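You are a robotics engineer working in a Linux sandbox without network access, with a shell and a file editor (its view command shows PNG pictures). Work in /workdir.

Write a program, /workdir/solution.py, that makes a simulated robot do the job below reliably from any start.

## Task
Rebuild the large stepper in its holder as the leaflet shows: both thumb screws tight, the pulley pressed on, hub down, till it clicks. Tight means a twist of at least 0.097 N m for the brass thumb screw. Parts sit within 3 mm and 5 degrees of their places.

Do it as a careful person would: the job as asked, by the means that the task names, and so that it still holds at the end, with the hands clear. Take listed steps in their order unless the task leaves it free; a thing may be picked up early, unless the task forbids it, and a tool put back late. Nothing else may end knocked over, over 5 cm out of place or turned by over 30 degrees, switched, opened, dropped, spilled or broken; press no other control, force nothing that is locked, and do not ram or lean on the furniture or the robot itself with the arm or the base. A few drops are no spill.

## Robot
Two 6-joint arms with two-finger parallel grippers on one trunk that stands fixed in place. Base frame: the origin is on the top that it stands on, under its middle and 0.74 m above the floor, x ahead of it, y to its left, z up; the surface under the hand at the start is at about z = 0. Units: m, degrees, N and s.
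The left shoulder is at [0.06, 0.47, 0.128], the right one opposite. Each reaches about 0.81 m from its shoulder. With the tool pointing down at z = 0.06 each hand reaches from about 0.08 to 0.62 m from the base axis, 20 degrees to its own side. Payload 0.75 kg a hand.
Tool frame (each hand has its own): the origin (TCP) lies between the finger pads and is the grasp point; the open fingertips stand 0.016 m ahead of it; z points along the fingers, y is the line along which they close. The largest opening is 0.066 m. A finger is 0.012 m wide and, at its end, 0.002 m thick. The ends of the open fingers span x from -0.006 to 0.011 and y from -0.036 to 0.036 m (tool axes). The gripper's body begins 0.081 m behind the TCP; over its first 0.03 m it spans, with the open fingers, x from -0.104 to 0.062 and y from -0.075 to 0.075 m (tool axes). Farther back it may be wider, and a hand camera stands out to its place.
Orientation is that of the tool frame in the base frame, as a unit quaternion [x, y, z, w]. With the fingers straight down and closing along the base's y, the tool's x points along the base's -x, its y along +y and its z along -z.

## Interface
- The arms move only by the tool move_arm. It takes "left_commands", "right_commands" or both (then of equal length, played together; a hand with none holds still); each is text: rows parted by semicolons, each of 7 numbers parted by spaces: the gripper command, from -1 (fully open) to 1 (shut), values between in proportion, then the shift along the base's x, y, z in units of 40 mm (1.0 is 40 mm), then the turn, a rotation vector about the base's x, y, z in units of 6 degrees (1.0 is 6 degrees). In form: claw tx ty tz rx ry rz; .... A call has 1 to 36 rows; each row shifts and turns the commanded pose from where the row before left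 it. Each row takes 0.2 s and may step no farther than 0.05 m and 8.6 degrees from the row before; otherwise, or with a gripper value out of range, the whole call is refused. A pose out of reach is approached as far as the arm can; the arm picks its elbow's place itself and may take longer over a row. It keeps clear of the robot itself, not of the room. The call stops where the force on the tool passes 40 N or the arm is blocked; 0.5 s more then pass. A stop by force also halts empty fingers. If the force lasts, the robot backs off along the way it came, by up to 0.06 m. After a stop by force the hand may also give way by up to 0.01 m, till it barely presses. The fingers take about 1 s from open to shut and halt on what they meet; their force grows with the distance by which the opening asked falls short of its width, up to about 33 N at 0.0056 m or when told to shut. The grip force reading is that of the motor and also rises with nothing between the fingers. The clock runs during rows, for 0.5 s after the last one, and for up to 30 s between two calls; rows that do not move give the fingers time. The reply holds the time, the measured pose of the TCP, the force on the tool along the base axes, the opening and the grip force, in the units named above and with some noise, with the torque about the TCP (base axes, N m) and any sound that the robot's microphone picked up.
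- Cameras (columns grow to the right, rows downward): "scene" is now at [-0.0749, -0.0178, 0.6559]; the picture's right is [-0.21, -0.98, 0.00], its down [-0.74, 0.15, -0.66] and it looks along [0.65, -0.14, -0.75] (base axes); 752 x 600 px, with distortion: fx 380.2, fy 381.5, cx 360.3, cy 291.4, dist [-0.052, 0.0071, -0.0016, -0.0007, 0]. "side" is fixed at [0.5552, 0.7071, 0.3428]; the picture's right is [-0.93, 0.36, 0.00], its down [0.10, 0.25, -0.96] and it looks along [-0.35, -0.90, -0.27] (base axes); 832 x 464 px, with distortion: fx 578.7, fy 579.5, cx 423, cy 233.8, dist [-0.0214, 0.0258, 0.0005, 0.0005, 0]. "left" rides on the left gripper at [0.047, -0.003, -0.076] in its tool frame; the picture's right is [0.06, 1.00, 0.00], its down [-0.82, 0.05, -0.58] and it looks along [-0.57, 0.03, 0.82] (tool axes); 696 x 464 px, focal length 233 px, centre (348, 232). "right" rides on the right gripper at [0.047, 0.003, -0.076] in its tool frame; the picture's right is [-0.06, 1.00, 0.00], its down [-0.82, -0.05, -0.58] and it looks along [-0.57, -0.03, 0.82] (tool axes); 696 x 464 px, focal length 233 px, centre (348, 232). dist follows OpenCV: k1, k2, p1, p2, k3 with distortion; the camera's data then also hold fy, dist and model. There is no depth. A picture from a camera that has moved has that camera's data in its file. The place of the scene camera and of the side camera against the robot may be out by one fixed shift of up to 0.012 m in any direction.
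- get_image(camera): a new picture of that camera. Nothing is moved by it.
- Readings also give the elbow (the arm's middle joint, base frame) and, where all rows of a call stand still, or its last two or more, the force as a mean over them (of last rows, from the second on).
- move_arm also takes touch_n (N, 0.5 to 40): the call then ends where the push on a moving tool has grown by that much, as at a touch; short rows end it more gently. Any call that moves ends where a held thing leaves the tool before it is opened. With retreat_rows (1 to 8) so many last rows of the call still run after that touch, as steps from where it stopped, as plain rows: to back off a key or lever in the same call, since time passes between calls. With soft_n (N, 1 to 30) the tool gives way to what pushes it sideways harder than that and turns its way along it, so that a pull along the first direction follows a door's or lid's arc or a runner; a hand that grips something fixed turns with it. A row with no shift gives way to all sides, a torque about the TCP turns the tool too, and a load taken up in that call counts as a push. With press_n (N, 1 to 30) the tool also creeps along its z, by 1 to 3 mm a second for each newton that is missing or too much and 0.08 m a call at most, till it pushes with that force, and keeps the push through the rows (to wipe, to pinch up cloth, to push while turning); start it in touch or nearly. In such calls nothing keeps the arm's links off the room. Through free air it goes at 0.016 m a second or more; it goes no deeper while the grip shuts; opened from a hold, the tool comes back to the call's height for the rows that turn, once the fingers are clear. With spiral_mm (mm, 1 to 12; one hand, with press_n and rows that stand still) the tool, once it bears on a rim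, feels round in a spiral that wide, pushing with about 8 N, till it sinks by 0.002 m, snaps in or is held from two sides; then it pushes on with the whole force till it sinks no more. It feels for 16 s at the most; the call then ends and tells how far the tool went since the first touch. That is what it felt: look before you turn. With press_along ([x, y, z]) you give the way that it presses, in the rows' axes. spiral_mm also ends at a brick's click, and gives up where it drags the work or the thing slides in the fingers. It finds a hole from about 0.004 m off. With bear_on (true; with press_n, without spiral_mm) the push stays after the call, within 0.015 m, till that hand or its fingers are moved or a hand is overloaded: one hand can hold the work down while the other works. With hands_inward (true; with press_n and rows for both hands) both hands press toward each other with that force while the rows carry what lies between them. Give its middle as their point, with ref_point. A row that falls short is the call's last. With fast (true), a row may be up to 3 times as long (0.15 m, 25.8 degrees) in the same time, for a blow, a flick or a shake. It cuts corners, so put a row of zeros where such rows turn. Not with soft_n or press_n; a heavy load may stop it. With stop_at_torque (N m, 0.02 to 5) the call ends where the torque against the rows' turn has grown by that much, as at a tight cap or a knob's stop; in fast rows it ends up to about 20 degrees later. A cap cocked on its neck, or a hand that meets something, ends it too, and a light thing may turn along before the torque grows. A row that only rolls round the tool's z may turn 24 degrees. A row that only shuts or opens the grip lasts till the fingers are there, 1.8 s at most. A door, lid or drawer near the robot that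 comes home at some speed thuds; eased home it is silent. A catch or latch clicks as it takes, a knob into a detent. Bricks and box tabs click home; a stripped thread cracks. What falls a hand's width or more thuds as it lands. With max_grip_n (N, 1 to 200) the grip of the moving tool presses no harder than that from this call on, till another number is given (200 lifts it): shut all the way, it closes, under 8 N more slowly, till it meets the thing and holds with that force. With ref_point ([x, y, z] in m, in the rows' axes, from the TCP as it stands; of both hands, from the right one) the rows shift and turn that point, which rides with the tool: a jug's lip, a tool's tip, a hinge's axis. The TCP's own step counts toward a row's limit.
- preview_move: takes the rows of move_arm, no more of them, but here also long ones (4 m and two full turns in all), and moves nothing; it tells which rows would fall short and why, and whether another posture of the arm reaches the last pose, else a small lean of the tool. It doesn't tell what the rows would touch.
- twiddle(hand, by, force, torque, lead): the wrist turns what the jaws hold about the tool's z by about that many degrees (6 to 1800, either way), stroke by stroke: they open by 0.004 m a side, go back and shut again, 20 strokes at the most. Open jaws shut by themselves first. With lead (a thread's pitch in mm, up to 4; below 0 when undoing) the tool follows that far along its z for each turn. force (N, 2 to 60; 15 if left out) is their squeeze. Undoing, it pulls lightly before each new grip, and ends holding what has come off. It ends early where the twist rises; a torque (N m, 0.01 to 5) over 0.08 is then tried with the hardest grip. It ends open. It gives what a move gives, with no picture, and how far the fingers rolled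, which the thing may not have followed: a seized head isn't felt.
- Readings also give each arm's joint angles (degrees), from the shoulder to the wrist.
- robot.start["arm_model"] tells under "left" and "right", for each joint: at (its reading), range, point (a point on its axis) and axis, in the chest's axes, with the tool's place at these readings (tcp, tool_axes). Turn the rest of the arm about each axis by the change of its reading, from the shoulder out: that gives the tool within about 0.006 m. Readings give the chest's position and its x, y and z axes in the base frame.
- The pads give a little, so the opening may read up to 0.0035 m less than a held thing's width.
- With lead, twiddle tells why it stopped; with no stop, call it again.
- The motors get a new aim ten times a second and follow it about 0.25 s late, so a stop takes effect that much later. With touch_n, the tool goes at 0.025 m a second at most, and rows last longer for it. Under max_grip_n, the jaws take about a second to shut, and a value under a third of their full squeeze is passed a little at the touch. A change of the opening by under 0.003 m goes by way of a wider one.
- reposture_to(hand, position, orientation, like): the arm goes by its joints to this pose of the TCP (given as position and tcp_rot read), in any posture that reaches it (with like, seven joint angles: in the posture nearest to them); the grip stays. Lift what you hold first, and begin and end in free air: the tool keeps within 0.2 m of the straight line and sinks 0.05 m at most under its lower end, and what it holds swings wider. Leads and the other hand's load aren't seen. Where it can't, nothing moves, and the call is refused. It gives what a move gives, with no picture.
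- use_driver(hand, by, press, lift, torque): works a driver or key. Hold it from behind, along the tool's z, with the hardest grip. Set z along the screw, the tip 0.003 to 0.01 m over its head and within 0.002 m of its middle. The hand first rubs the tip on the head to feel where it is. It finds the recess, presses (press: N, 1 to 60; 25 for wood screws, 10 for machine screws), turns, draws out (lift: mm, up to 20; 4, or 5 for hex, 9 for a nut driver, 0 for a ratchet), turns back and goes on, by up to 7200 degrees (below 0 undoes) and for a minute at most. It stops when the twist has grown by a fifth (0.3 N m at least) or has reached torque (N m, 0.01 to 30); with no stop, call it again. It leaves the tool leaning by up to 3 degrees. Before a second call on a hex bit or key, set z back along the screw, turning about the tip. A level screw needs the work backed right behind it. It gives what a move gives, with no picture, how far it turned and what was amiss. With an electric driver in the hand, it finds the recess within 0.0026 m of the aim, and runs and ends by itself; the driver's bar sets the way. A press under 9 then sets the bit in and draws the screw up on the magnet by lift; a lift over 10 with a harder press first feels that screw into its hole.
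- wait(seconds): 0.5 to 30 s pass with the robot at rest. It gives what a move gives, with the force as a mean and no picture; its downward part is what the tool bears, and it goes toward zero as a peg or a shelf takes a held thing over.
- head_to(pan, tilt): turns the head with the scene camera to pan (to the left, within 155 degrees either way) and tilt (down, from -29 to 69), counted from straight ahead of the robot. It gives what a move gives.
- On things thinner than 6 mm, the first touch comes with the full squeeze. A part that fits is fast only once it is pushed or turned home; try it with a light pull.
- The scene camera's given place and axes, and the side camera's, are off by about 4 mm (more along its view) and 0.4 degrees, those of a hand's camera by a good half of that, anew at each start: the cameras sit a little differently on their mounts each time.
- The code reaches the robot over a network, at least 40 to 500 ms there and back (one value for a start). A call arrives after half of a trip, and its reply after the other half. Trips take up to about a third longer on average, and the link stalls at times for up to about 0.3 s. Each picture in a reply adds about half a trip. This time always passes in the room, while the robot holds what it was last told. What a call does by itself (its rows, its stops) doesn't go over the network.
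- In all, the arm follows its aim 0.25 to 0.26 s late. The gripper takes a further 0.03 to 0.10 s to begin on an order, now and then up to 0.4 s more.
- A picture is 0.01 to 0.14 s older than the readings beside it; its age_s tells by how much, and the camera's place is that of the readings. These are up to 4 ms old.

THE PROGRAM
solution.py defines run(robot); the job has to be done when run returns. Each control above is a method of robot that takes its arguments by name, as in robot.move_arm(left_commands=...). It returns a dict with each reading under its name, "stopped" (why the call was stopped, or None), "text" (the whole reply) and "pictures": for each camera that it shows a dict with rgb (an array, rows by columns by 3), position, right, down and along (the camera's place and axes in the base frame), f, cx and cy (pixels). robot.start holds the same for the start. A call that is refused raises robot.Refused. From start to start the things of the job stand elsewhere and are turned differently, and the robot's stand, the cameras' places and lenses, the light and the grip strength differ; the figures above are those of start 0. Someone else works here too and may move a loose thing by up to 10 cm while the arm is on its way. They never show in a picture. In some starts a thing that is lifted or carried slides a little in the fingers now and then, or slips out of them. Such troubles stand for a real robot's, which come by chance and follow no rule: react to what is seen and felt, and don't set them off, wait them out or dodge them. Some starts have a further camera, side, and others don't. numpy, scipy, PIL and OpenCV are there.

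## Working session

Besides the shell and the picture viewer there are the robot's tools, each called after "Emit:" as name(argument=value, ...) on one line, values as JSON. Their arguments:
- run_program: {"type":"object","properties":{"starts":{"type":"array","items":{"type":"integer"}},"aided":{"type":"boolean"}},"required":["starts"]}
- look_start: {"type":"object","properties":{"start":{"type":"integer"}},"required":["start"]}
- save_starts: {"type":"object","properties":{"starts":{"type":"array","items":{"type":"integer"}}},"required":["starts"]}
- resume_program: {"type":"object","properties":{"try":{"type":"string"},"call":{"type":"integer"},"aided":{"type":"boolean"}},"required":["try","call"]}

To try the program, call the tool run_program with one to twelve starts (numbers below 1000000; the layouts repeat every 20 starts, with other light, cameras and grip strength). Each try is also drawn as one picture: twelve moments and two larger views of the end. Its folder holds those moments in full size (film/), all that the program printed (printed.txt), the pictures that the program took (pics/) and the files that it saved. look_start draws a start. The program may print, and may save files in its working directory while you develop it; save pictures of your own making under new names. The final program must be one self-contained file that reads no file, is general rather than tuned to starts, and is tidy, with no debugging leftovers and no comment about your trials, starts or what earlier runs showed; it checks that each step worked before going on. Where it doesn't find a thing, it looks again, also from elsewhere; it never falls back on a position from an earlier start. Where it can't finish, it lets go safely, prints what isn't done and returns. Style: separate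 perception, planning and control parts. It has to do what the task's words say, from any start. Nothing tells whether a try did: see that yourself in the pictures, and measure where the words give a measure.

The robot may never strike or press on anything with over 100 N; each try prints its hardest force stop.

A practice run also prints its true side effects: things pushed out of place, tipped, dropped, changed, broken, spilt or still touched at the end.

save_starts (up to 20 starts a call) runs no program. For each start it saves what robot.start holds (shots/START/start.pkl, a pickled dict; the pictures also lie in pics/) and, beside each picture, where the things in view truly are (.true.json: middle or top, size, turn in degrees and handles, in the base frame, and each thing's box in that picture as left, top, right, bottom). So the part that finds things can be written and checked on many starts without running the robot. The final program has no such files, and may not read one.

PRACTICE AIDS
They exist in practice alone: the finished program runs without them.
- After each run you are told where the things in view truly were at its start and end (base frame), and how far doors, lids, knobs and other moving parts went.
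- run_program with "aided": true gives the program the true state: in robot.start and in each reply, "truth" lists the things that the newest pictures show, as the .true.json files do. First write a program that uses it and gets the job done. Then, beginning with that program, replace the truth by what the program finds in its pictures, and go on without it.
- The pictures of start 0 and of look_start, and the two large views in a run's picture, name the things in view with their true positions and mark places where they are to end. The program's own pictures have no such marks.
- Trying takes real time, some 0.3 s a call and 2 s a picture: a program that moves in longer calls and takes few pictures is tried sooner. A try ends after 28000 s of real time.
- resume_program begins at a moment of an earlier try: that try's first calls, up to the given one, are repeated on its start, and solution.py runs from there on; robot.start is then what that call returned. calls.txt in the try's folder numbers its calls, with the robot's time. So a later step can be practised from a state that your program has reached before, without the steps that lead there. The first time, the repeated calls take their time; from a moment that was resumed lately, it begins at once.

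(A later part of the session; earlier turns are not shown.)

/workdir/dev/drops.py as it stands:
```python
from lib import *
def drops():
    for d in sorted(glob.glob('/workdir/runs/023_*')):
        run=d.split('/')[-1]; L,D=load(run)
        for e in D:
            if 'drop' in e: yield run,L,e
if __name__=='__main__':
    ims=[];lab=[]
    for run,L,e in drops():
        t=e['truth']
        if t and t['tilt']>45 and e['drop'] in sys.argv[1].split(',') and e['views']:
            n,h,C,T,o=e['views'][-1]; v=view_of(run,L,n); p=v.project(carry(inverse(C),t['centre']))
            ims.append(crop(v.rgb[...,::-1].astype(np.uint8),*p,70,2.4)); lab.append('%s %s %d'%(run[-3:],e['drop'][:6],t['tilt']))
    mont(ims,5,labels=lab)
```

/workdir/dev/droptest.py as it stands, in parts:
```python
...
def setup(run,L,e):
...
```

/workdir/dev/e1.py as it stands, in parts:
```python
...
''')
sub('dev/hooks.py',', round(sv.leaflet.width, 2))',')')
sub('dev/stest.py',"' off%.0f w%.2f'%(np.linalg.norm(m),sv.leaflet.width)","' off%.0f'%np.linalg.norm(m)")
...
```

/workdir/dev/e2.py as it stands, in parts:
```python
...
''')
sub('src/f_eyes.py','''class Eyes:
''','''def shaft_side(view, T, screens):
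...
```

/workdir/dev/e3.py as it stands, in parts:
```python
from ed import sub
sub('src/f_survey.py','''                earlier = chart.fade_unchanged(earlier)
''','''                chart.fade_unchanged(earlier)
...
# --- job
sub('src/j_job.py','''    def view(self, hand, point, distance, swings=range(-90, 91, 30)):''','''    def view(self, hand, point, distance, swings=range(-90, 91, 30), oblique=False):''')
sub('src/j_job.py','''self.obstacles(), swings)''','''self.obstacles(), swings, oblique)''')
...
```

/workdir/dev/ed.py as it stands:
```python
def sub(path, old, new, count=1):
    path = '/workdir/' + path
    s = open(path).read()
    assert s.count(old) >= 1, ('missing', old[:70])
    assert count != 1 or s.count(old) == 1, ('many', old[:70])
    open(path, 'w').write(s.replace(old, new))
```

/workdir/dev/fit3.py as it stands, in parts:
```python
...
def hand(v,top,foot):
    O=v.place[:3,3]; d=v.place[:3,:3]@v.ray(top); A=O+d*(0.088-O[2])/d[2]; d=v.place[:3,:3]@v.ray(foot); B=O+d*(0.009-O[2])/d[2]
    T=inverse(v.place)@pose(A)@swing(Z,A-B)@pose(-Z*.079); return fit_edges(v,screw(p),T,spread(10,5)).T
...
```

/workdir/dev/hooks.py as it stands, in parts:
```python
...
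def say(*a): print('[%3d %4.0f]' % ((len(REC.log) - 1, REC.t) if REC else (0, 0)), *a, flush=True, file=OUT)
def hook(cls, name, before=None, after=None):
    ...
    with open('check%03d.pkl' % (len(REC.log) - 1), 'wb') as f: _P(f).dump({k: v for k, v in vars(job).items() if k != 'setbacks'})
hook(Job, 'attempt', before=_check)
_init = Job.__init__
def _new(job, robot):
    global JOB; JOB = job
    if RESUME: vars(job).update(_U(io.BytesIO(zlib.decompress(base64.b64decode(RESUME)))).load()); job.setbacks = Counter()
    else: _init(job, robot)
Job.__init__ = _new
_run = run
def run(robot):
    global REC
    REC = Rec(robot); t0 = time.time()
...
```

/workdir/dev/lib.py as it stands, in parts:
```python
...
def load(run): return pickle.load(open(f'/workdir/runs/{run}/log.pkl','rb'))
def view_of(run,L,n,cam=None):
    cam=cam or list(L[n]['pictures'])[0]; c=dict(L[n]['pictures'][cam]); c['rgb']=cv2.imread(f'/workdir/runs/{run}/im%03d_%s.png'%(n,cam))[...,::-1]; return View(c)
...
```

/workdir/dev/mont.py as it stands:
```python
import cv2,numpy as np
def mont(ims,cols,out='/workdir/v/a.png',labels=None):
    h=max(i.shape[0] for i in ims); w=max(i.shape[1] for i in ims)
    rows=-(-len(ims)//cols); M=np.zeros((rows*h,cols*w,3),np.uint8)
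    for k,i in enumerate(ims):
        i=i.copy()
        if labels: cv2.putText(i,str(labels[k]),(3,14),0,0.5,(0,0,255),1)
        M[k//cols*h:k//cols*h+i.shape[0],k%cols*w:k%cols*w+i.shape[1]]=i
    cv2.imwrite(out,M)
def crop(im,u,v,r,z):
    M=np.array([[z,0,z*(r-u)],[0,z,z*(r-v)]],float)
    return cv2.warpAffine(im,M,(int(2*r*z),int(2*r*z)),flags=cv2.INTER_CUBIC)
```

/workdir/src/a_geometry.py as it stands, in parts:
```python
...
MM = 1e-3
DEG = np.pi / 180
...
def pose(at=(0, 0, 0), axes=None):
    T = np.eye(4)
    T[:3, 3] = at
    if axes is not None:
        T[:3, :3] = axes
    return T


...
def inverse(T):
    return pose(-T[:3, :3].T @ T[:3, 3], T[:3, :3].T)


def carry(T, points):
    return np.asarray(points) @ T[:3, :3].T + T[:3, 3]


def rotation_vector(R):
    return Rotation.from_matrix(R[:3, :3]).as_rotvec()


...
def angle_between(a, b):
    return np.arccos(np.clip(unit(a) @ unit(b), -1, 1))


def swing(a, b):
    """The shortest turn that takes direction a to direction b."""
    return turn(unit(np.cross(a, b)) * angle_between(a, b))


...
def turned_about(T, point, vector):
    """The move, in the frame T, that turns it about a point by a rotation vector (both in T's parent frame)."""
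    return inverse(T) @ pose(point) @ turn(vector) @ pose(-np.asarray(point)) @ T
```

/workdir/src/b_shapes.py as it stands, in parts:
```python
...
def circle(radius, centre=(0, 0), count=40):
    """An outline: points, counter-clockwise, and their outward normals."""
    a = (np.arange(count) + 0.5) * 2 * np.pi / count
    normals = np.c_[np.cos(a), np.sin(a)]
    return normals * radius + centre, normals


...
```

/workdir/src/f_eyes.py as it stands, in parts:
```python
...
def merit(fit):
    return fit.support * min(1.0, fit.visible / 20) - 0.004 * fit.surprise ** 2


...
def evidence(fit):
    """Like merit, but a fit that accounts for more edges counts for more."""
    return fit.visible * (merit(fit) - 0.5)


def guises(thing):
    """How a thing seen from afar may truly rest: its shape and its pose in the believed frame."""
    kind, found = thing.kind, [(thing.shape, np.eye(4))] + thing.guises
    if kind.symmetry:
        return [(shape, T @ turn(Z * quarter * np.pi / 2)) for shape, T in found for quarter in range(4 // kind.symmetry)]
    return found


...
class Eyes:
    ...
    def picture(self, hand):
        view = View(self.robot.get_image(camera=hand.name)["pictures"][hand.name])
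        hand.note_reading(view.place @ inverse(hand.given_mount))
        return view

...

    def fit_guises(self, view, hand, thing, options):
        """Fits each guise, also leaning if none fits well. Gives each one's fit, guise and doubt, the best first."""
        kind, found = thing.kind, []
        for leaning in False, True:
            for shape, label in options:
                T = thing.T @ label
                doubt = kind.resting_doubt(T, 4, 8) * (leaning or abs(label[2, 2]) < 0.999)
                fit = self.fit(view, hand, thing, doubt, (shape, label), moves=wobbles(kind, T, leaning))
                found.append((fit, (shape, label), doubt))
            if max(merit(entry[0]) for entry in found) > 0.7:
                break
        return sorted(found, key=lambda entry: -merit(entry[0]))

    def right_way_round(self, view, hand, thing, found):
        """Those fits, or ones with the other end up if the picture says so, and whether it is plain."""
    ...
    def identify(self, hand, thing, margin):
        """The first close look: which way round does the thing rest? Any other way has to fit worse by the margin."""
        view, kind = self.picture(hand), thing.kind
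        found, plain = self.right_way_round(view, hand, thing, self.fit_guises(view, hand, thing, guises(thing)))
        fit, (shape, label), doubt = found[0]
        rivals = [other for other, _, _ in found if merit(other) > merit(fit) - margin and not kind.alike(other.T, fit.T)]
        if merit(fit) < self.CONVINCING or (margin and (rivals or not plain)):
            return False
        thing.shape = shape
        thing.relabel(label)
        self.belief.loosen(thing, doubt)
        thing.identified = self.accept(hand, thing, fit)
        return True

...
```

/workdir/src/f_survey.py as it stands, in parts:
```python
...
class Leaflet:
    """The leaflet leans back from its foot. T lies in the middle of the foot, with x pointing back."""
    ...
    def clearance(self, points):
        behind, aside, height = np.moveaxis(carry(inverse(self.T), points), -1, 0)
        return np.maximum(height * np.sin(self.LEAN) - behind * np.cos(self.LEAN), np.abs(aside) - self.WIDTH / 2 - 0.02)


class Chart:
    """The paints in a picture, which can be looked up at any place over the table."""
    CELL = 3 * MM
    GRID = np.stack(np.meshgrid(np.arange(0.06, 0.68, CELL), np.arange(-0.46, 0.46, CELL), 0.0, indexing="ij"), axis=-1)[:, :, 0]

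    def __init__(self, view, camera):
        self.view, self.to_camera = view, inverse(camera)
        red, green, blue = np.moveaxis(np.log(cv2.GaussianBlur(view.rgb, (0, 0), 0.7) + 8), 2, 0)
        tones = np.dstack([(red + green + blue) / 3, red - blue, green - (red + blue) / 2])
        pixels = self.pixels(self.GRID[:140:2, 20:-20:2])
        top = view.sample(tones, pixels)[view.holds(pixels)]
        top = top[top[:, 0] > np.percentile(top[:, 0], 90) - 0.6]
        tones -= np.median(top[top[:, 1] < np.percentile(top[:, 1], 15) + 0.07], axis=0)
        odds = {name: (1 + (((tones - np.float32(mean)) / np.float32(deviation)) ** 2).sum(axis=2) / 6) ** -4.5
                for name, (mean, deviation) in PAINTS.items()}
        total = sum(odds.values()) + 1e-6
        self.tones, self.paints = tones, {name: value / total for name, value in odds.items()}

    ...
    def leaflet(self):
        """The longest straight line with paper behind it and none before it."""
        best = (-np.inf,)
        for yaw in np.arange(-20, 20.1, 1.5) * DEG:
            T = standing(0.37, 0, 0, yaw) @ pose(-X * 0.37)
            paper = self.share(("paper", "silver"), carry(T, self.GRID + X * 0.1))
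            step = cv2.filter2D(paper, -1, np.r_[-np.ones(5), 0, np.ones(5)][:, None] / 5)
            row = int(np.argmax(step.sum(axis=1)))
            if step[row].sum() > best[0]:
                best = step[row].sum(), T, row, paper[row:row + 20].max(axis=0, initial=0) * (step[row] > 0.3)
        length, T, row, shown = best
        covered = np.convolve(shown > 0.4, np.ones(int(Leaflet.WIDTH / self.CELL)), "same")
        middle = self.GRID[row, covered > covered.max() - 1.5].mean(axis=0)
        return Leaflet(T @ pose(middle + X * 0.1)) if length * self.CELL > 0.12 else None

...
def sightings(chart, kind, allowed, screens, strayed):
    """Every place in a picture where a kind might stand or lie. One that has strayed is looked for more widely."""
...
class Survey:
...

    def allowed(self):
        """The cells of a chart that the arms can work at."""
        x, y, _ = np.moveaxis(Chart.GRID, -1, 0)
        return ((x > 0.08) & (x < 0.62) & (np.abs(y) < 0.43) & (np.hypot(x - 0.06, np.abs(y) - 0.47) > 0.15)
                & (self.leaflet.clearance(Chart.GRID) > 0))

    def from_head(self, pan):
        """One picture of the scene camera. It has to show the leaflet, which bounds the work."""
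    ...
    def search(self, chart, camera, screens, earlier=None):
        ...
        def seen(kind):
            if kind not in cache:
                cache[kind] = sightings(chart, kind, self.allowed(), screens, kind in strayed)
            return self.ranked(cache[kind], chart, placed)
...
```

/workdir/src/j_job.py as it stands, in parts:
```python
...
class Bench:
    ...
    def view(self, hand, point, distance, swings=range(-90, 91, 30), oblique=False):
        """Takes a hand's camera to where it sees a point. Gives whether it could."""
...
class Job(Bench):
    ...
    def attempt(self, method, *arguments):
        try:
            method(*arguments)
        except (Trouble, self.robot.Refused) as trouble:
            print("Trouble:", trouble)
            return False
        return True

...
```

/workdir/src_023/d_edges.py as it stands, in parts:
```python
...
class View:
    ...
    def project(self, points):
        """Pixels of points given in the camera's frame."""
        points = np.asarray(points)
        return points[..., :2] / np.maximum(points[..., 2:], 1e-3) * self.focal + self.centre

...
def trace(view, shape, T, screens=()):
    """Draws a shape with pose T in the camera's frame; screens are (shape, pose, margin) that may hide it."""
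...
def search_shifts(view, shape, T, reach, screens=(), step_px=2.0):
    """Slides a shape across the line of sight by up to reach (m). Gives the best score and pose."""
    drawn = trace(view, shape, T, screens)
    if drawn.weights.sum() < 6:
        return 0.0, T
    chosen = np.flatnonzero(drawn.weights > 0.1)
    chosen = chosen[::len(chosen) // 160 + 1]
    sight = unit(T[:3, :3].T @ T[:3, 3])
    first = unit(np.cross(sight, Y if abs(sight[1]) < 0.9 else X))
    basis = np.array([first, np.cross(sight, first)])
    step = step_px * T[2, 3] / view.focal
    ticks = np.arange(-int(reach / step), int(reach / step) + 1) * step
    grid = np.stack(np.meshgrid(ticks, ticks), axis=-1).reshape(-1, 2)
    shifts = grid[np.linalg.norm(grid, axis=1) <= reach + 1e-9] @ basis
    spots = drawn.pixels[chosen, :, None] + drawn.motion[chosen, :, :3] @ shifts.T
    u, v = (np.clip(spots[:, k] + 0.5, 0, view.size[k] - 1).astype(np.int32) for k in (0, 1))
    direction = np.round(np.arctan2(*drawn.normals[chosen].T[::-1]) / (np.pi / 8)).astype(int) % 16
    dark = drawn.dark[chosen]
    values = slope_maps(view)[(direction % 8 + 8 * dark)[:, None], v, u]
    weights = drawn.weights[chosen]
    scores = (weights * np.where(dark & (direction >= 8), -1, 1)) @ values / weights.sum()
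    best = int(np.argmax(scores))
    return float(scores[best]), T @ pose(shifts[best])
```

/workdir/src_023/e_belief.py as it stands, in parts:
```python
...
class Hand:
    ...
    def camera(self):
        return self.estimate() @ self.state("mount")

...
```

View /workdir/v/a.png

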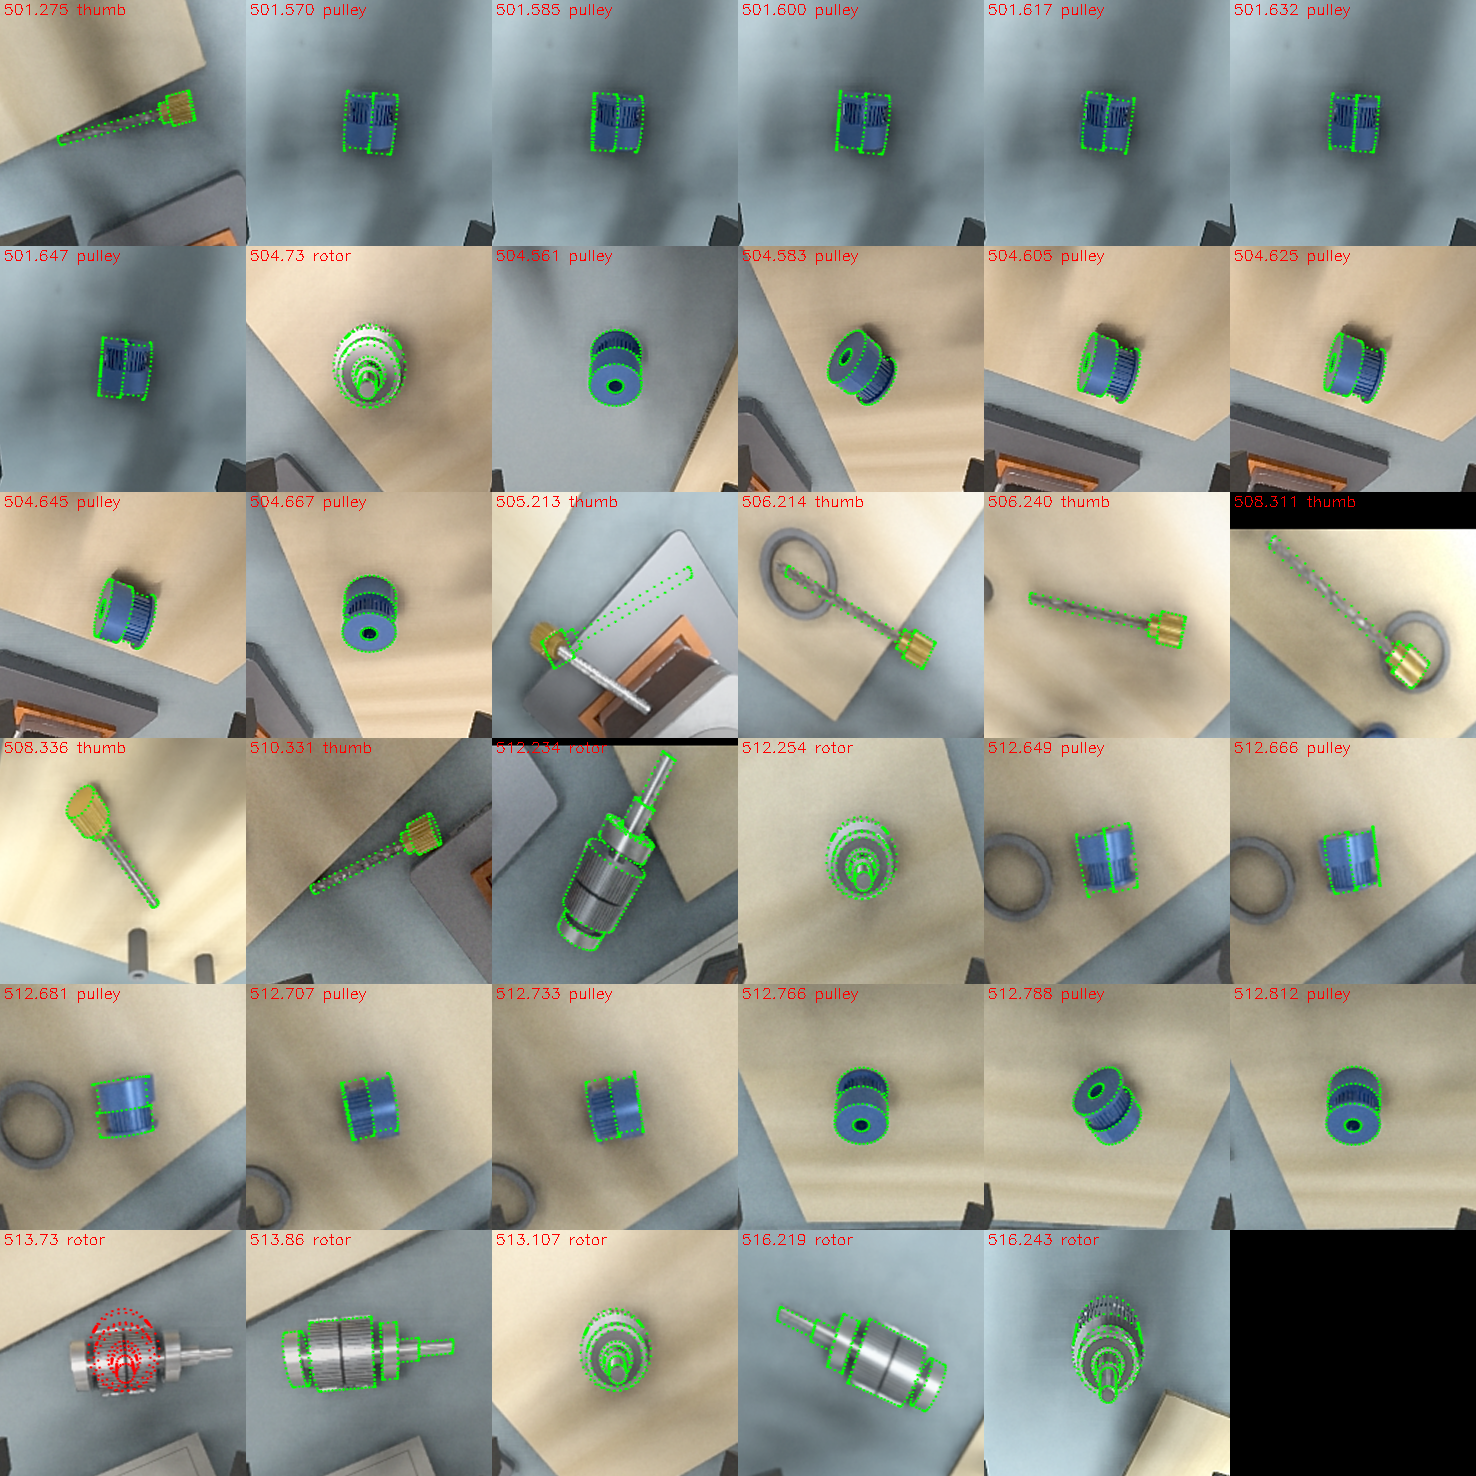

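```bash
cd /workdir/dev && python - <<'E'
from ed import sub
sub('src/f_eyes.py','''    def fit_guises(self, view, hand, thing, options):''','''    def other_ways(self, view, hand, thing, count=4):
        """Guises for the likeliest directions that a round part may point in, if it rests anyhow."""
        T, to_camera, screens = thing.T, inverse(hand.camera().T), self.screens(hand, thing)
        ways = [np.r_[way * np.cos(rise), np.sin(rise)] for rise in np.array([0, -22, 22, -45, 45, 68]) * DEG
                for way in circle(1, count=int(30 * np.cos(rise)))[1]]
        labels = [turned_about(T, thing.middle, rotation_vector(swing(T[:3, 2], way))) for way in ways + [Z]]
        labels.sort(key=lambda label: -search_shifts(view, thing.kind.shape, to_camera @ T @ label, 14 * MM, screens)[0])
        chosen = []
        for label in labels:
            if all(angle_between(label[:3, 2], other[:3, 2]) > 30 * DEG for other in chosen):
                chosen.append(label)
        return [(thing.kind.shape, label) for label in chosen[:count]]

    def fit_guises(self, view, hand, thing, options):''')
sub('src/f_eyes.py','''        found, plain = self.right_way_round(view, hand, thing, self.fit_guises(view, hand, thing, guises(thing)))
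''','''        options = guises(thing) + (self.other_ways(view, hand, thing) if thing.strayed and not kind.symmetry else [])
        found, plain = self.right_way_round(view, hand, thing, self.fit_guises(view, hand, thing, options))
''')
E
time python idtest.py '024_*' pulley rotor screw
```

```text
501.275 thumb  T (was 1) true [299.0, -53.0, 5.0] t85 got d[-4  1  5] t91 cpu 1 ok
501.570 pulley T (was 4) true [163.0, 55.0, 11.0] t90 got d[-3 -1 -1] t90 cpu 1 ok
501.585 pulley T (was 4) true [163.0, 55.0, 11.0] t90 got d[-3 -1 -1] t90 cpu 1 ok
501.600 pulley T (was 4) true [163.0, 55.0, 11.0] t90 got d[-3 -1 -1] t90 cpu 1 ok
501.617 pulley T (was 4) true [163.0, 55.0, 11.0] t90 got d[-4 -1 -1] t89 cpu 1 ok
501.632 pulley T (was 4) true [163.0, 55.0, 11.0] t90 got d[-3 -1 -1] t90 cpu 1 ok
501.647 pulley T (was 4) true [163.0, 55.0, 11.0] t90 got d[-4 -1 -1] t90 cpu 1 ok
504.73 rotor  T (was 1) true [322.0, 199.0, 52.0] t0 got d[12  1 -1] t0 cpu 1 ok
504.561 pulley T (was 1) true [245.0, -78.0, 9.0] t180 got d[ 6 -1 -1] t179 cpu 1 ok
504.583 pulley T (was 1) true [303.0, 188.0, 20.0] t90 got d[10 -1 -1] t91 cpu 1 ok
504.605 pulley T (was 1) true [378.0, 188.0, 20.0] t90 got d[ 9 -2 -1] t90 cpu 1 ok
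504.625 pulley T (was 1) true [377.0, 188.0, 20.0] t90 got d[ 9 -1 -2] t90 cpu 1 ok
504.645 pulley T (was 1) true [377.0, 188.0, 20.0] t90 got d[ 9 -1 -1] t90 cpu 1 ok
504.667 pulley T (was 1) true [306.0, 189.0, 18.0] t0 got d[ 8 -1  0] t0 cpu 1 ok
505.213 thumb  T (was 1) true [414.0, -112.0, 34.0] t138 got d[ -3   1 -49] t45 cpu 1 FALSE
506.214 thumb  T (was 1) true [410.0, -188.0, 16.0] t102 got d[ 2  1 -7] t86 cpu 1 FALSE
506.240 thumb  T (was 1) true [344.0, -243.0, 14.0] t85 got d[ 3  2 -1] t85 cpu 1 ok
508.311 thumb  T (was 1) true [416.0, -129.0, 18.0] t92 got d[-5 -4 -5] t86 cpu 2 ok
508.336 thumb  T (was 1) true [318.0, -131.0, 14.0] t86 got d[-5 -6 -2] t86 cpu 1 ok
510.331 thumb  T (was 1) true [349.0, -38.0, 5.0] t85 got d[ 4 -4  1] t85 cpu 2 ok
512.234 rotor  T (was 1) true [461.0, 122.0, 16.0] t90 got d[ 3 -1  0] t87 cpu 3 ok
512.254 rotor  T (was 1) true [381.0, 259.0, 52.0] t0 got d[ 4 -1  0] t0 cpu 1 ok
512.649 pulley fffT (was 4) true [380.0, -83.0, 20.0] t90 got d[ 2 -2 -4] t90 cpu 3 ok
512.666 pulley fffT (was 4) true [380.0, -83.0, 20.0] t90 got d[ 2 -1 -5] t90 cpu 3 ok
512.681 pulley fffT (was 4) true [380.0, -83.0, 20.0] t90 got d[ 2 -1 -5] t87 cpu 3 ok
512.707 pulley fffT (was 4) true [346.0, -97.0, 20.0] t90 got d[ 2 -3 -3] t90 cpu 3 ok
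512.733 pulley fffT (was 4) true [347.0, -96.0, 20.0] t90 got d[ 2 -3 -4] t90 cpu 2 ok
512.766 pulley T (was 1) true [390.0, 195.0, 18.0] t180 got d[ 1 -3 -1] t180 cpu 1 ok
512.788 pulley fT (was 2) true [381.0, 264.0, 20.0] t90 got d[ 4 -3 -2] t90 cpu 1 ok
512.812 pulley T (was 1) true [382.0, 192.0, 18.0] t0 got d[ 2 -3 -1] t0 cpu 1 ok
513.73 rotor  T (was 4) true [479.0, 250.0, 16.0] t90 got d[4 6 0] t85 cpu 2 ok
513.86 rotor  T (was 1) true [479.0, 250.0, 16.0] t90 got d[ 4  4 -2] t88 cpu 2 ok
513.107 rotor  T (was 1) true [345.0, 220.0, 52.0] t0 got d[6 4 0] t0 cpu 1 ok
516.219 rotor  T (was 1) true [411.0, -294.0, 16.0] t90 got d[ 5  0 -1] t87 cpu 3 ok
516.243 rotor  T (was 1) true [205.0, -26.0, 43.0] t0 got d[ 2  0 -2] t0 cpu 1 ok
real	0m29.262s
user	0m51.931s
sys	0m2.573s
```

View /workdir/v/a.png

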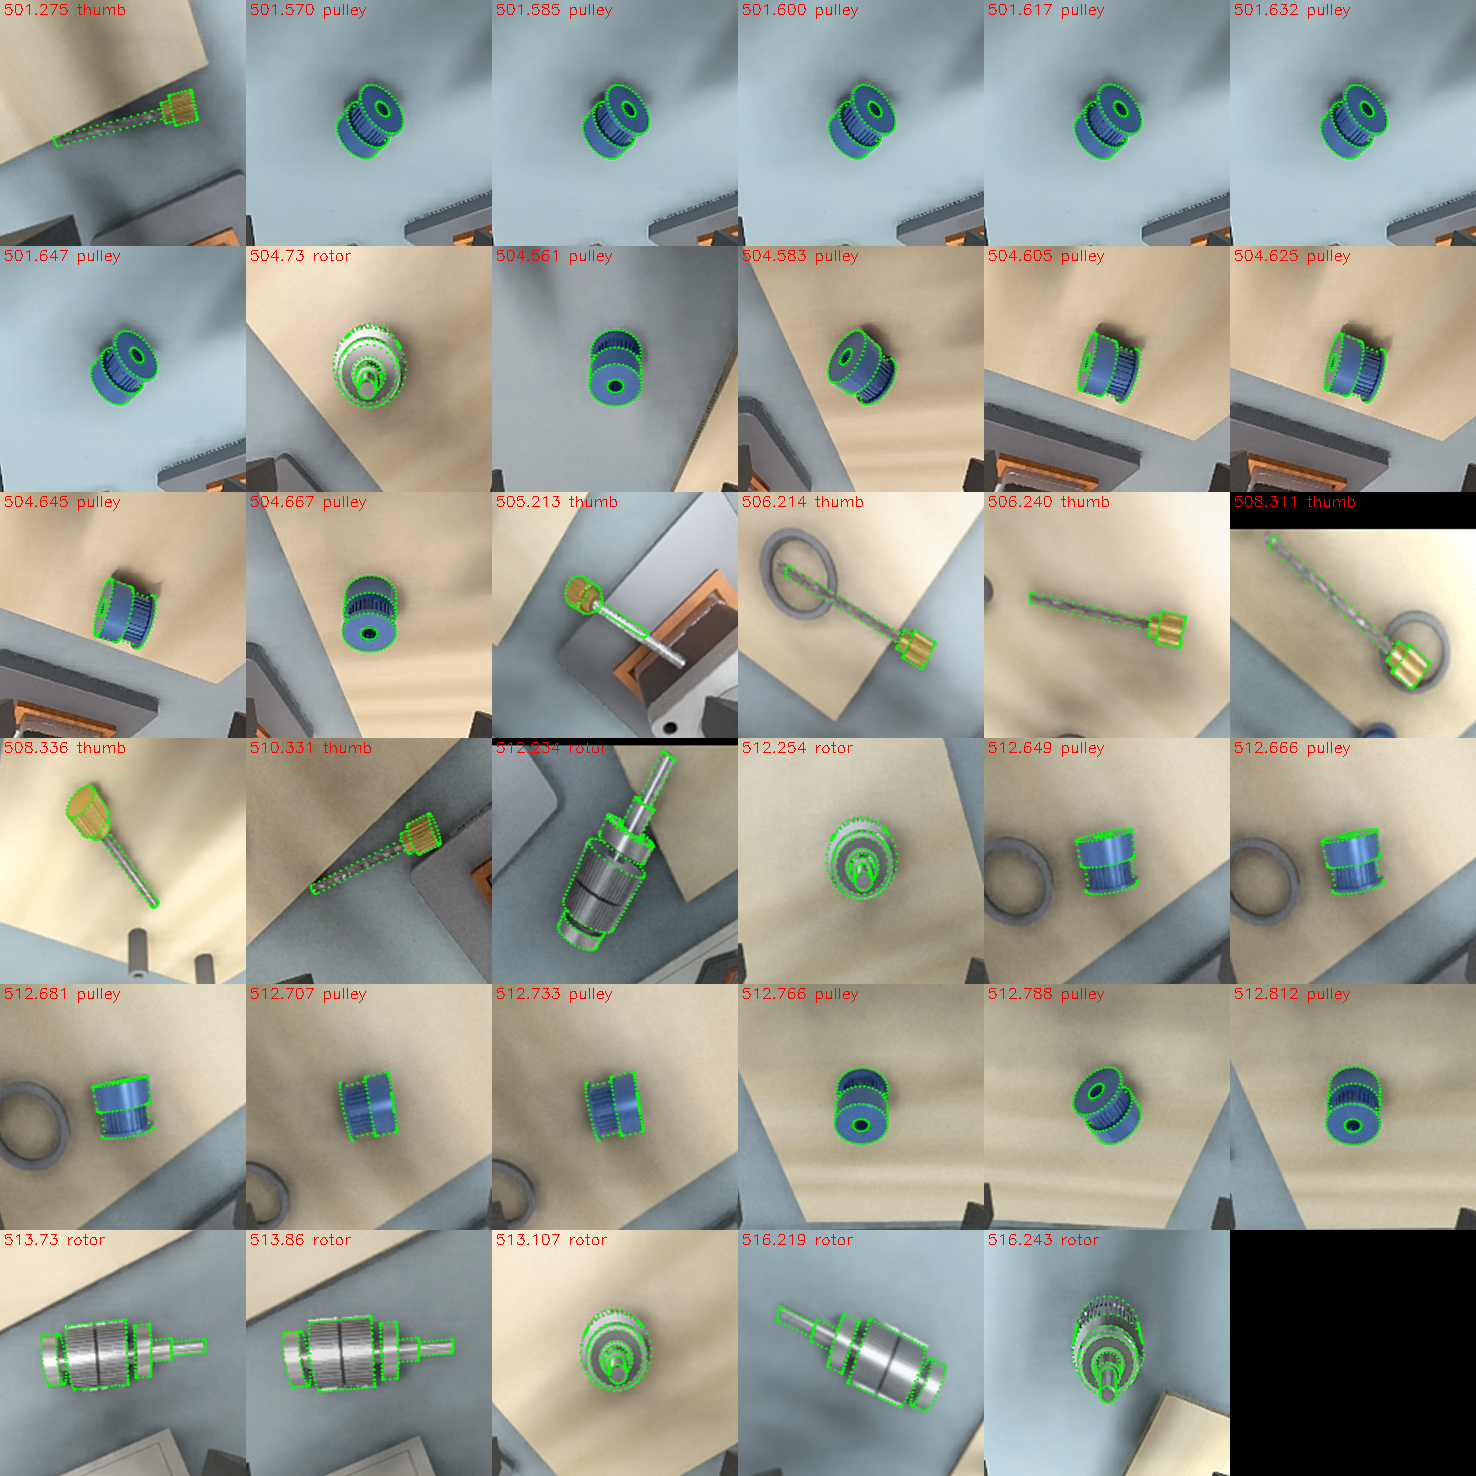

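```bash
cd /workdir/dev && python - <<'E'
from ed import sub
sub('src/f_eyes.py','''        labels.sort(key=lambda label: -search_shifts(view, thing.kind.shape, to_camera @ T @ label, 14 * MM, screens)[0])
''','''        labels = [label for label in labels if (T @ label)[2, 3] > -0.015]     # not through the table
        labels.sort(key=lambda label: -search_shifts(view, thing.kind.shape, to_camera @ T @ label, 14 * MM, screens)[0])
''')
E
python idtest.py '024_*' 505.213; cat > t1.py <<'E'
from lib import *
run='024_start508'; L,D=load(run); n=[n for n,x in enumerate(L) if 'scene' in x['pictures'] and x['head pan, tilt'][0]**2<4][-1]
v=view_of(run,L,n); im=v.rgb[...,::-1].astype(np.uint8).copy()
for x in (-.06,0,.08,.62):
    p=v.project(carry(inverse(v.place),[(x,y,0) for y in np.linspace(-.43,.43,40)]))
    for q in p: cv2.circle(im,tuple(q.astype(int)),1,(0,255,0),-1)
cv2.imwrite('/workdir/v/a.png',im)
E
python t1.py
```

```text
505.213 thumb  T (was 1) true [414.0, -112.0, 34.0] t138 got d[-6  1 -9] t132 cpu 3 okTraceback (most recent call last):
  File "/workdir/dev/t1.py", line 2, in <module>
    run='024_start508'; L,D=load(run); n=[n for n,x in enumerate(L) if 'scene' in x['pictures'] and x['head pan, tilt'][0]**2<4][-1]
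                                                                                                    ~^^^^^^^^^^^^^^^^^^
KeyError: 'head pan, tilt'
```

View /workdir/v/a.png

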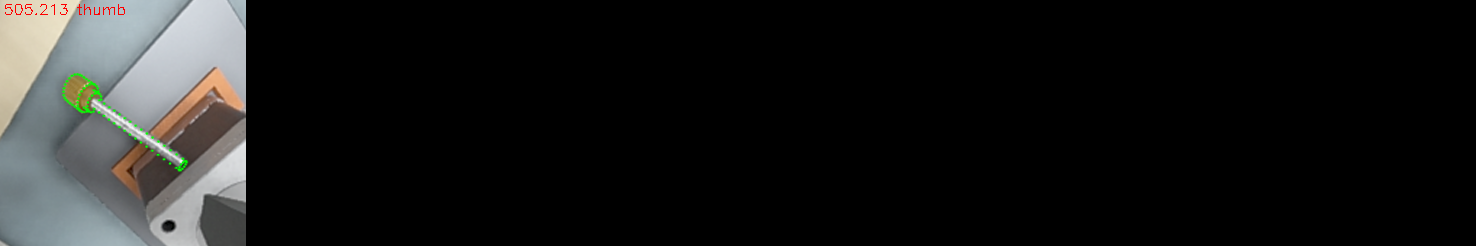

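```bash
cd /workdir/dev && cat > t1.py <<'E'
from lib import *
run='024_start508'; L,D=load(run); n=[n for n,x in enumerate(L) if 'scene' in x['pictures'] and abs(x['pictures']['scene']['along'][1])<.05][-1]
v=view_of(run,L,n); im=v.rgb[...,::-1].astype(np.uint8).copy()
for x in (-.06,0,.08,.62):
    p=v.project(carry(inverse(v.place),[(x,y,0) for y in np.linspace(-.43,.43,40)]))
    for q in p: cv2.circle(im,tuple(q.astype(int)),1,(0,255,0),-1)
cv2.imwrite('/workdir/v/a.png',im)
E
python t1.py
```

```text
(no output)
```

View /workdir/v/a.png

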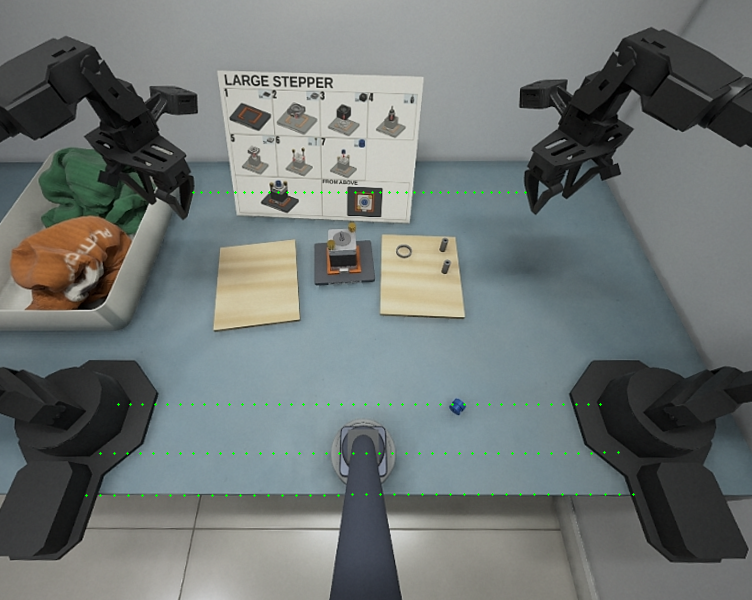

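```bash
cd /workdir/dev && python - <<'E'
from ed import sub
f='src/f_survey.py'
sub(f,'np.arange(0.06, 0.68, CELL)','np.arange(-0.048, 0.68, CELL)')
sub(f,'self.GRID[:140:2, 20:-20:2]','self.GRID[36:176:2, 20:-20:2]')
sub(f,'''        best = (-np.inf,)
''','''        best, grid = (-np.inf,), self.GRID[36:] + X * 0.1
''')
sub(f,'carry(T, self.GRID + X * 0.1))','carry(T, grid))')
sub(f,'middle = self.GRID[row, covered > covered.max() - 1.5].mean(axis=0)','middle = grid[row, covered > covered.max() - 1.5].mean(axis=0)')
sub(f,'Leaflet(T @ pose(middle + X * 0.1))','Leaflet(T @ pose(middle))')
sub(f,'''    def allowed(self):
        """The cells of a chart that the arms can work at."""
        x, y, _ = np.moveaxis(Chart.GRID, -1, 0)
        return ((x > 0.08) & (x < 0.62) & (np.abs(y) < 0.43) & (np.hypot(x - 0.06, np.abs(y) - 0.47) > 0.15)
                & (self.leaflet.clearance(Chart.GRID) > 0))
''','''    def allowed(self, beside_trunk=False):
        """The cells of a chart that the arms can work at."""
        x, y, _ = np.moveaxis(Chart.GRID, -1, 0)
        return (((x > 0.08) | beside_trunk) & (x < 0.62) & (np.abs(y) < 0.43) & (np.hypot(x, y) > 0.08)
                & (np.hypot(x - 0.06, np.abs(y) - 0.47) > 0.15) & (self.leaflet.clearance(Chart.GRID) > 0))
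''')
sub(f,'sightings(chart, kind, self.allowed(), screens','sightings(chart, kind, self.allowed(kind in strayed), screens')
E
(time python stest.py | tail -8) 2>&1 | tail -12; time python droptest.py | tail -20
```

```text
real	0m0.545s
user	0m0.663s
sys	0m0.076smultiprocessing.pool.RemoteTraceback: 
"""
Traceback (most recent call last):
  File "/workdir/dev/droptest.py", line 36, in one
    r=job.eyes.identify(hand,thing,0.02); d=(mid()-t['centre'])/MM; tilt=tilt_of(thing.T)/DEG
  File "/workdir/src/f_eyes.py", line 179, in identify
    options = guises(thing) + (self.other_ways(view, hand, thing) if thing.strayed and not kind.symmetry else [])
                               ~~~~~~~~~~~~~~~^^^^^^^^^^^^^^^^^^^
  File "/workdir/src/f_eyes.py", line 144, in other_ways
    labels.sort(key=lambda label: -search_shifts(view, thing.kind.shape, to_camera @ T @ label, 14 * MM, screens)[0])
    ~~~~~~~~~~~^^^^^^^^^^^^^^^^^^^^^^^^^^^^^^^^^^^^^^^^^^^^^^^^^^^^^^^^^^^^^^^^^^^^^^^^^^^^^^^^^^^^^^^^^^^^^^^^^^^^^^
  File "/workdir/src/f_eyes.py", line 144, in <lambda>
    labels.sort(key=lambda label: -search_shifts(view, thing.kind.shape, to_camera @ T @ label, 14 * MM, screens)[0])
                                   ~~~~~~~~~~~~~^^^^^^^^^^^^^^^^^^^^^^^^^^^^^^^^^^^^^^^^^^^^^^^^^^^^^^^^^^^^^^^^^
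  File "/workdir/src/d_edges.py", line 197, in search_shifts
    spots = drawn.pixels[chosen, :, None] + drawn.motion[chosen, :, :3] @ shifts.T
                                            ~~~~~~~~~~~~~~~~~~~~~~~~~~~~^~~~~~~~~~
numpy._core._exceptions._ArrayMemoryError: Unable to allocate 6.43 GiB for an array with shape (28, 2, 15417533) and data type float64
"""

The above exception was the direct cause of the following exception:

Traceback (most recent call last):
  File "/workdir/dev/droptest.py", line 45, in <module>
    res=[r for r in Pool(os.cpu_count()).map(one,jobs,1) if r]
                    ~~~~~~~~~~~~~~~~~~~~~~~~^^^^^^^^^^^^
numpy._core._exceptions._ArrayMemoryError: Unable to allocate 6.43 GiB for an array with shape (28, 2, 15417533) and data type float64

real	2m3.881s
user	3m55.193s
sys	0m4.194s
```

```bash
cd /workdir/dev && python - <<'E'
from ed import sub
sub('src/d_edges.py','step = step_px * T[2, 3] / view.focal','step = max(step_px * max(T[2, 3], 0.06) / view.focal, reach / 60)')
sub('src/j_job.py','''        except (Trouble, self.robot.Refused) as trouble:
            print("Trouble:", trouble)
''','''        except Exception as trouble:    # a Trouble, a refused call or a fit that fell apart
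            print("Trouble:", trouble)
''')
s=open('hooks.py').read()
s=s.replace("hook(Job, 'attempt', before=_check)\n","""hook(Job, 'attempt', before=_check)
_attempt = Job.attempt
def _loud(job, method, *a):
    def m(*a):
        try: method(*a)
        except Trouble: raise
        except Exception: say('CRASH', traceback.format_exc()); print('CRASH', traceback.format_exc()[-500:]); raise
    return _attempt(job, m, *a)
Job.attempt = _loud
""")
open('hooks.py','w').write(s)
E
head -30 stest.py | cut -c1-200;  time python droptest.py | tail -20
```

```text
from lib import *
NAMES = {'motor holder': HOLDER, 'wound stator': STATOR, 'rear end cap': REAR_CAP, 'front end cap': FRONT_CAP, 'toothed rotor': ROTOR, 'brass thumb screw': SCREW, 'blue belt pulley': PULLEY}
def mid(kind,T): return carry(T,np.array([0,-3.5*(kind is REAR_CAP),kind.height/2])*MM)
def case(s):
    if os.path.exists(f'/workdir/shots/{s}'):
        st=pickle.load(open(f'/workdir/shots/{s}/start.pkl','rb')); return st,st['pictures']['scene'],[x for x in json.load(open(f'/workdir/shots/{s}/pics/000_scene.true.json'))['things'] if 'tilt' in
    run=f'015_start{s}'; L,D=load(run); c=dict(L[4]['pictures']['scene']); c['rgb']=cv2.imread(f'/workdir/runs/{run}/im004_scene.png')[...,::-1]
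    return L[0],c,[x for x in L[4]['truth'] if 'tilt' in x]
import os
class R:
    def __init__(s,p): s.p=p
    def head_to(s,**k): pass
    def get_image(s,camera): return {'pictures':{'scene':s.p}}
def survey_of(s):
    st,pic,tr=case(s); b=Belief(); things=[Thing(b,k) for k in (HOLDER,REAR_CAP,STATOR,ROTOR,FRONT_CAP,SCREW,SCREW,PULLEY)]
    sv=Survey(R(pic),b,things); sc={}; tk=sv.take
    def take(thing,found,camera):
        g=found[0]; sc[thing]=(g.score,max([x.score for x in found if not x.near(g.middle,.05) and thing.kind is not SCREW],default=0)); tk(thing,found,camera)
    sv.take=take; sv.from_head(0); return sv,things,tr,sc,pic
if __name__=='__main__':
  for s in [int(a) for a in sys.argv[1:]]:
    t0=time.time(); sv,things,tr,sc,pic=survey_of(s); out='%3d'%s; E={}
    for th in things:
        T=[x for x in tr if NAMES.get(x['name']) is th.kind]
        if th.found and T: x=min(T,key=lambda x:np.linalg.norm(mid(th.kind,th.T)-x['centre'])); E[th]=((mid(th.kind,th.T)-x['centre'])[:2]*1e3,x)
    m=np.median([e for e,x in E.values()],axis=0); out+=' off%.0f'%np.linalg.norm(m)
    for th in things:
        k=th.kind
        if th not in E: out+=' | %s NONE!!'%k.name[:4]; continue
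        e,x=E[th]; e=np.linalg.norm(e-m); ye=wrap(yaw_of(th.T)/DEG-x['yaw'],360/k.symmetry if k is HOLDER else 90) if k.symmetry else tilt_of(th.T)/DEG-x['tilt']
441.1 front  true [ 315 -188   37] t 90 | seen d[-1  2 -4] t 90 g0 | False d[-1  2 -4] t 90 [] cpu 4+1 unsure
441.3 pulley true [523 133   9] t  0 | seen d[-13   5   5] t  0 g1 | False d[-13   5   5] t  0 [] cpu 1+1 unsure
442.3 pulley true [179 192   9] t  0 | seen d[-4  3  5] t  0 g0 | False d[-4  3  5] t  0 [] cpu 2+1 unsure
446.3 pulley true [ 390 -108    9] t180 | seen d[1 1 5] t  0 g2 | False d[1 1 5] t  0 [] cpu 2+1 unsure
448.3 pulley true [ 364 -119   18] t  0 | seen d[-4 -3 -4] t  0 g0 | False d[-4 -3 -4] t  0 [] cpu 2+1 unsure
449.2 pulley true [474 213  11] t 90 | seen d[-3  3  3] t  0 g3 | False d[-3  3  3] t  0 [] cpu 3+1 unsure
446.4 rotor  true [420 -38  55] t  0 | NOT FOUND
448.4 rotor  true [393  41  75] t  0 | seen d[ 31   2 -28] t  0 g3 | False d[ 31   2 -28] t  0 [] cpu 2+2 unsure
454.4 rotor  true [244  -5  15] t101 | seen d[35  6  5] t 91 g3 | False d[35  6  5] t 91 [] cpu 3+4 unsure
441.2 stator true [ 221 -259   28] t 90 | seen d[-6  4  5] t 90 g0 | False d[-6  4  5] t 90 [] cpu 3+0 unsure
453.2 stator true [293 129  34] t 91 | seen d[ 5 -5 -1] t 90 g0 | False d[ 5 -5 -1] t 90 [] cpu 2+0 unsure
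457.2 stator true [310 -79  37] t 90 | seen d[ 3 -1 -4] t 90 g0 | False d[ 3 -1 -4] t 90 [] cpu 2+2 unsure
444.3 thumb  true [359  34  19] t 90 | seen d[-41  25  25] t  0 g2 WRONG PLACE
454.5 thumb  true [316 -25   5] t 85 | seen d[-5  1  4] t 84 g2 | True d[-34  33   9] t 99 [] cpu 1+3 FALSE
Counter({2: 41, 1: 12, 0: 2})
real	2m8.956s
user	4m7.442s
sys	0m3.378s
```

```bash
cd /workdir/dev && cat > t1.py <<'E'
from droptest import *
run,k='023_start454',5
L,D=load(run); e=[x for x in D if 'drop' in x][k]; job,st,thing=setup(run,L,e); st.n=e['check']; job.survey.from_head(0)
thing=min([s for s in job.screws if s.found],key=lambda s:np.linalg.norm(s.middle-e['truth']['centre']))
n,h,*_=e['views'][-1]; hand=next(x for x in job.hands if x.name==h); hand.opening=.066; st.n=n
view=job.eyes.picture(hand); found=job.eyes.fit_guises(view,hand,thing,guises(thing)+job.eyes.other_ways(view,hand,thing)); ims=[];lab=[]
for fit,(shape,label),_ in found[:4]:
    t=trace(view,shape,fit.T,job.eyes.screens(hand,thing)); ce=view.project(carry(found[0][0].T,Z*73*MM)); R=130; z=1.4
    im=crop((255*(view.rgb[...,::-1]/255)**0.7).astype(np.uint8),*ce,R,z)
    for p in t.pixels: cv2.circle(im,tuple(((p-ce+R)*z*16).astype(int)),10,(0,255,0),-1,cv2.LINE_AA,4)
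    ims.append(im); lab.append('m %.2f vis %.0f ev %.1f'%(merit(fit),fit.visible,evidence(fit)))
mont(ims,4,labels=lab)
E
python t1.py; python stest.py $(seq 200 219) | grep -c '!!'; python stest.py 200 201 | cut -c1-200
```

```text
0
200 off13 | ho 0.85/0.36 | re 0.85/0.59 | st 0.93/0.07 G[(30, -1), (27, -89), (11, 5)] | ro 0.62/0.33 | fr 0.89/0.32 | th 0.82/0.00 | th 0.74/0.00 | pu 0.86/0.00 4sTraceback (most recent call last):
  File "/workdir/dev/stest.py", line 22, in <module>
    t0=time.time(); sv,things,tr,sc,pic=survey_of(s); out='%3d'%s; E={}
                                        ~~~~~~~~~^^^
  File "/workdir/dev/stest.py", line 15, in survey_of
    st,pic,tr=case(s); b=Belief(); things=[Thing(b,k) for k in (HOLDER,REAR_CAP,STATOR,ROTOR,FRONT_CAP,SCREW,SCREW,PULLEY)]
              ~~~~^^^
  File "/workdir/dev/stest.py", line 7, in case
    run=f'015_start{s}'; L,D=load(run); c=dict(L[4]['pictures']['scene']); c['rgb']=cv2.imread(f'/workdir/runs/{run}/im004_scene.png')[...,::-1]
                             ~~~~^^^^^
  File "/workdir/dev/lib.py", line 7, in load
    def load(run): return pickle.load(open(f'/workdir/runs/{run}/log.pkl','rb'))
                                      ~~~~^^^^^^^^^^^^^^^^^^^^^^^^^^^^^^^^^^^^^
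FileNotFoundError: [Errno 2] No such file or directory: '/workdir/runs/015_start201/log.pkl'
Traceback (most recent call last):
  File "/workdir/dev/stest.py", line 22, in <module>
    t0=time.time(); sv,things,tr,sc,pic=survey_of(s); out='%3d'%s; E={}
                                        ~~~~~~~~~^^^
  File "/workdir/dev/stest.py", line 15, in survey_of
    st,pic,tr=case(s); b=Belief(); things=[Thing(b,k) for k in (HOLDER,REAR_CAP,STATOR,ROTOR,FRONT_CAP,SCREW,SCREW,PULLEY)]
              ~~~~^^^
  File "/workdir/dev/stest.py", line 7, in case
    run=f'015_start{s}'; L,D=load(run); c=dict(L[4]['pictures']['scene']); c['rgb']=cv2.imread(f'/workdir/runs/{run}/im004_scene.png')[...,::-1]
                             ~~~~^^^^^
  File "/workdir/dev/lib.py", line 7, in load
    def load(run): return pickle.load(open(f'/workdir/runs/{run}/log.pkl','rb'))
                                      ~~~~^^^^^^^^^^^^^^^^^^^^^^^^^^^^^^^^^^^^^
FileNotFoundError: [Errno 2] No such file or directory: '/workdir/runs/015_start201/log.pkl'
```

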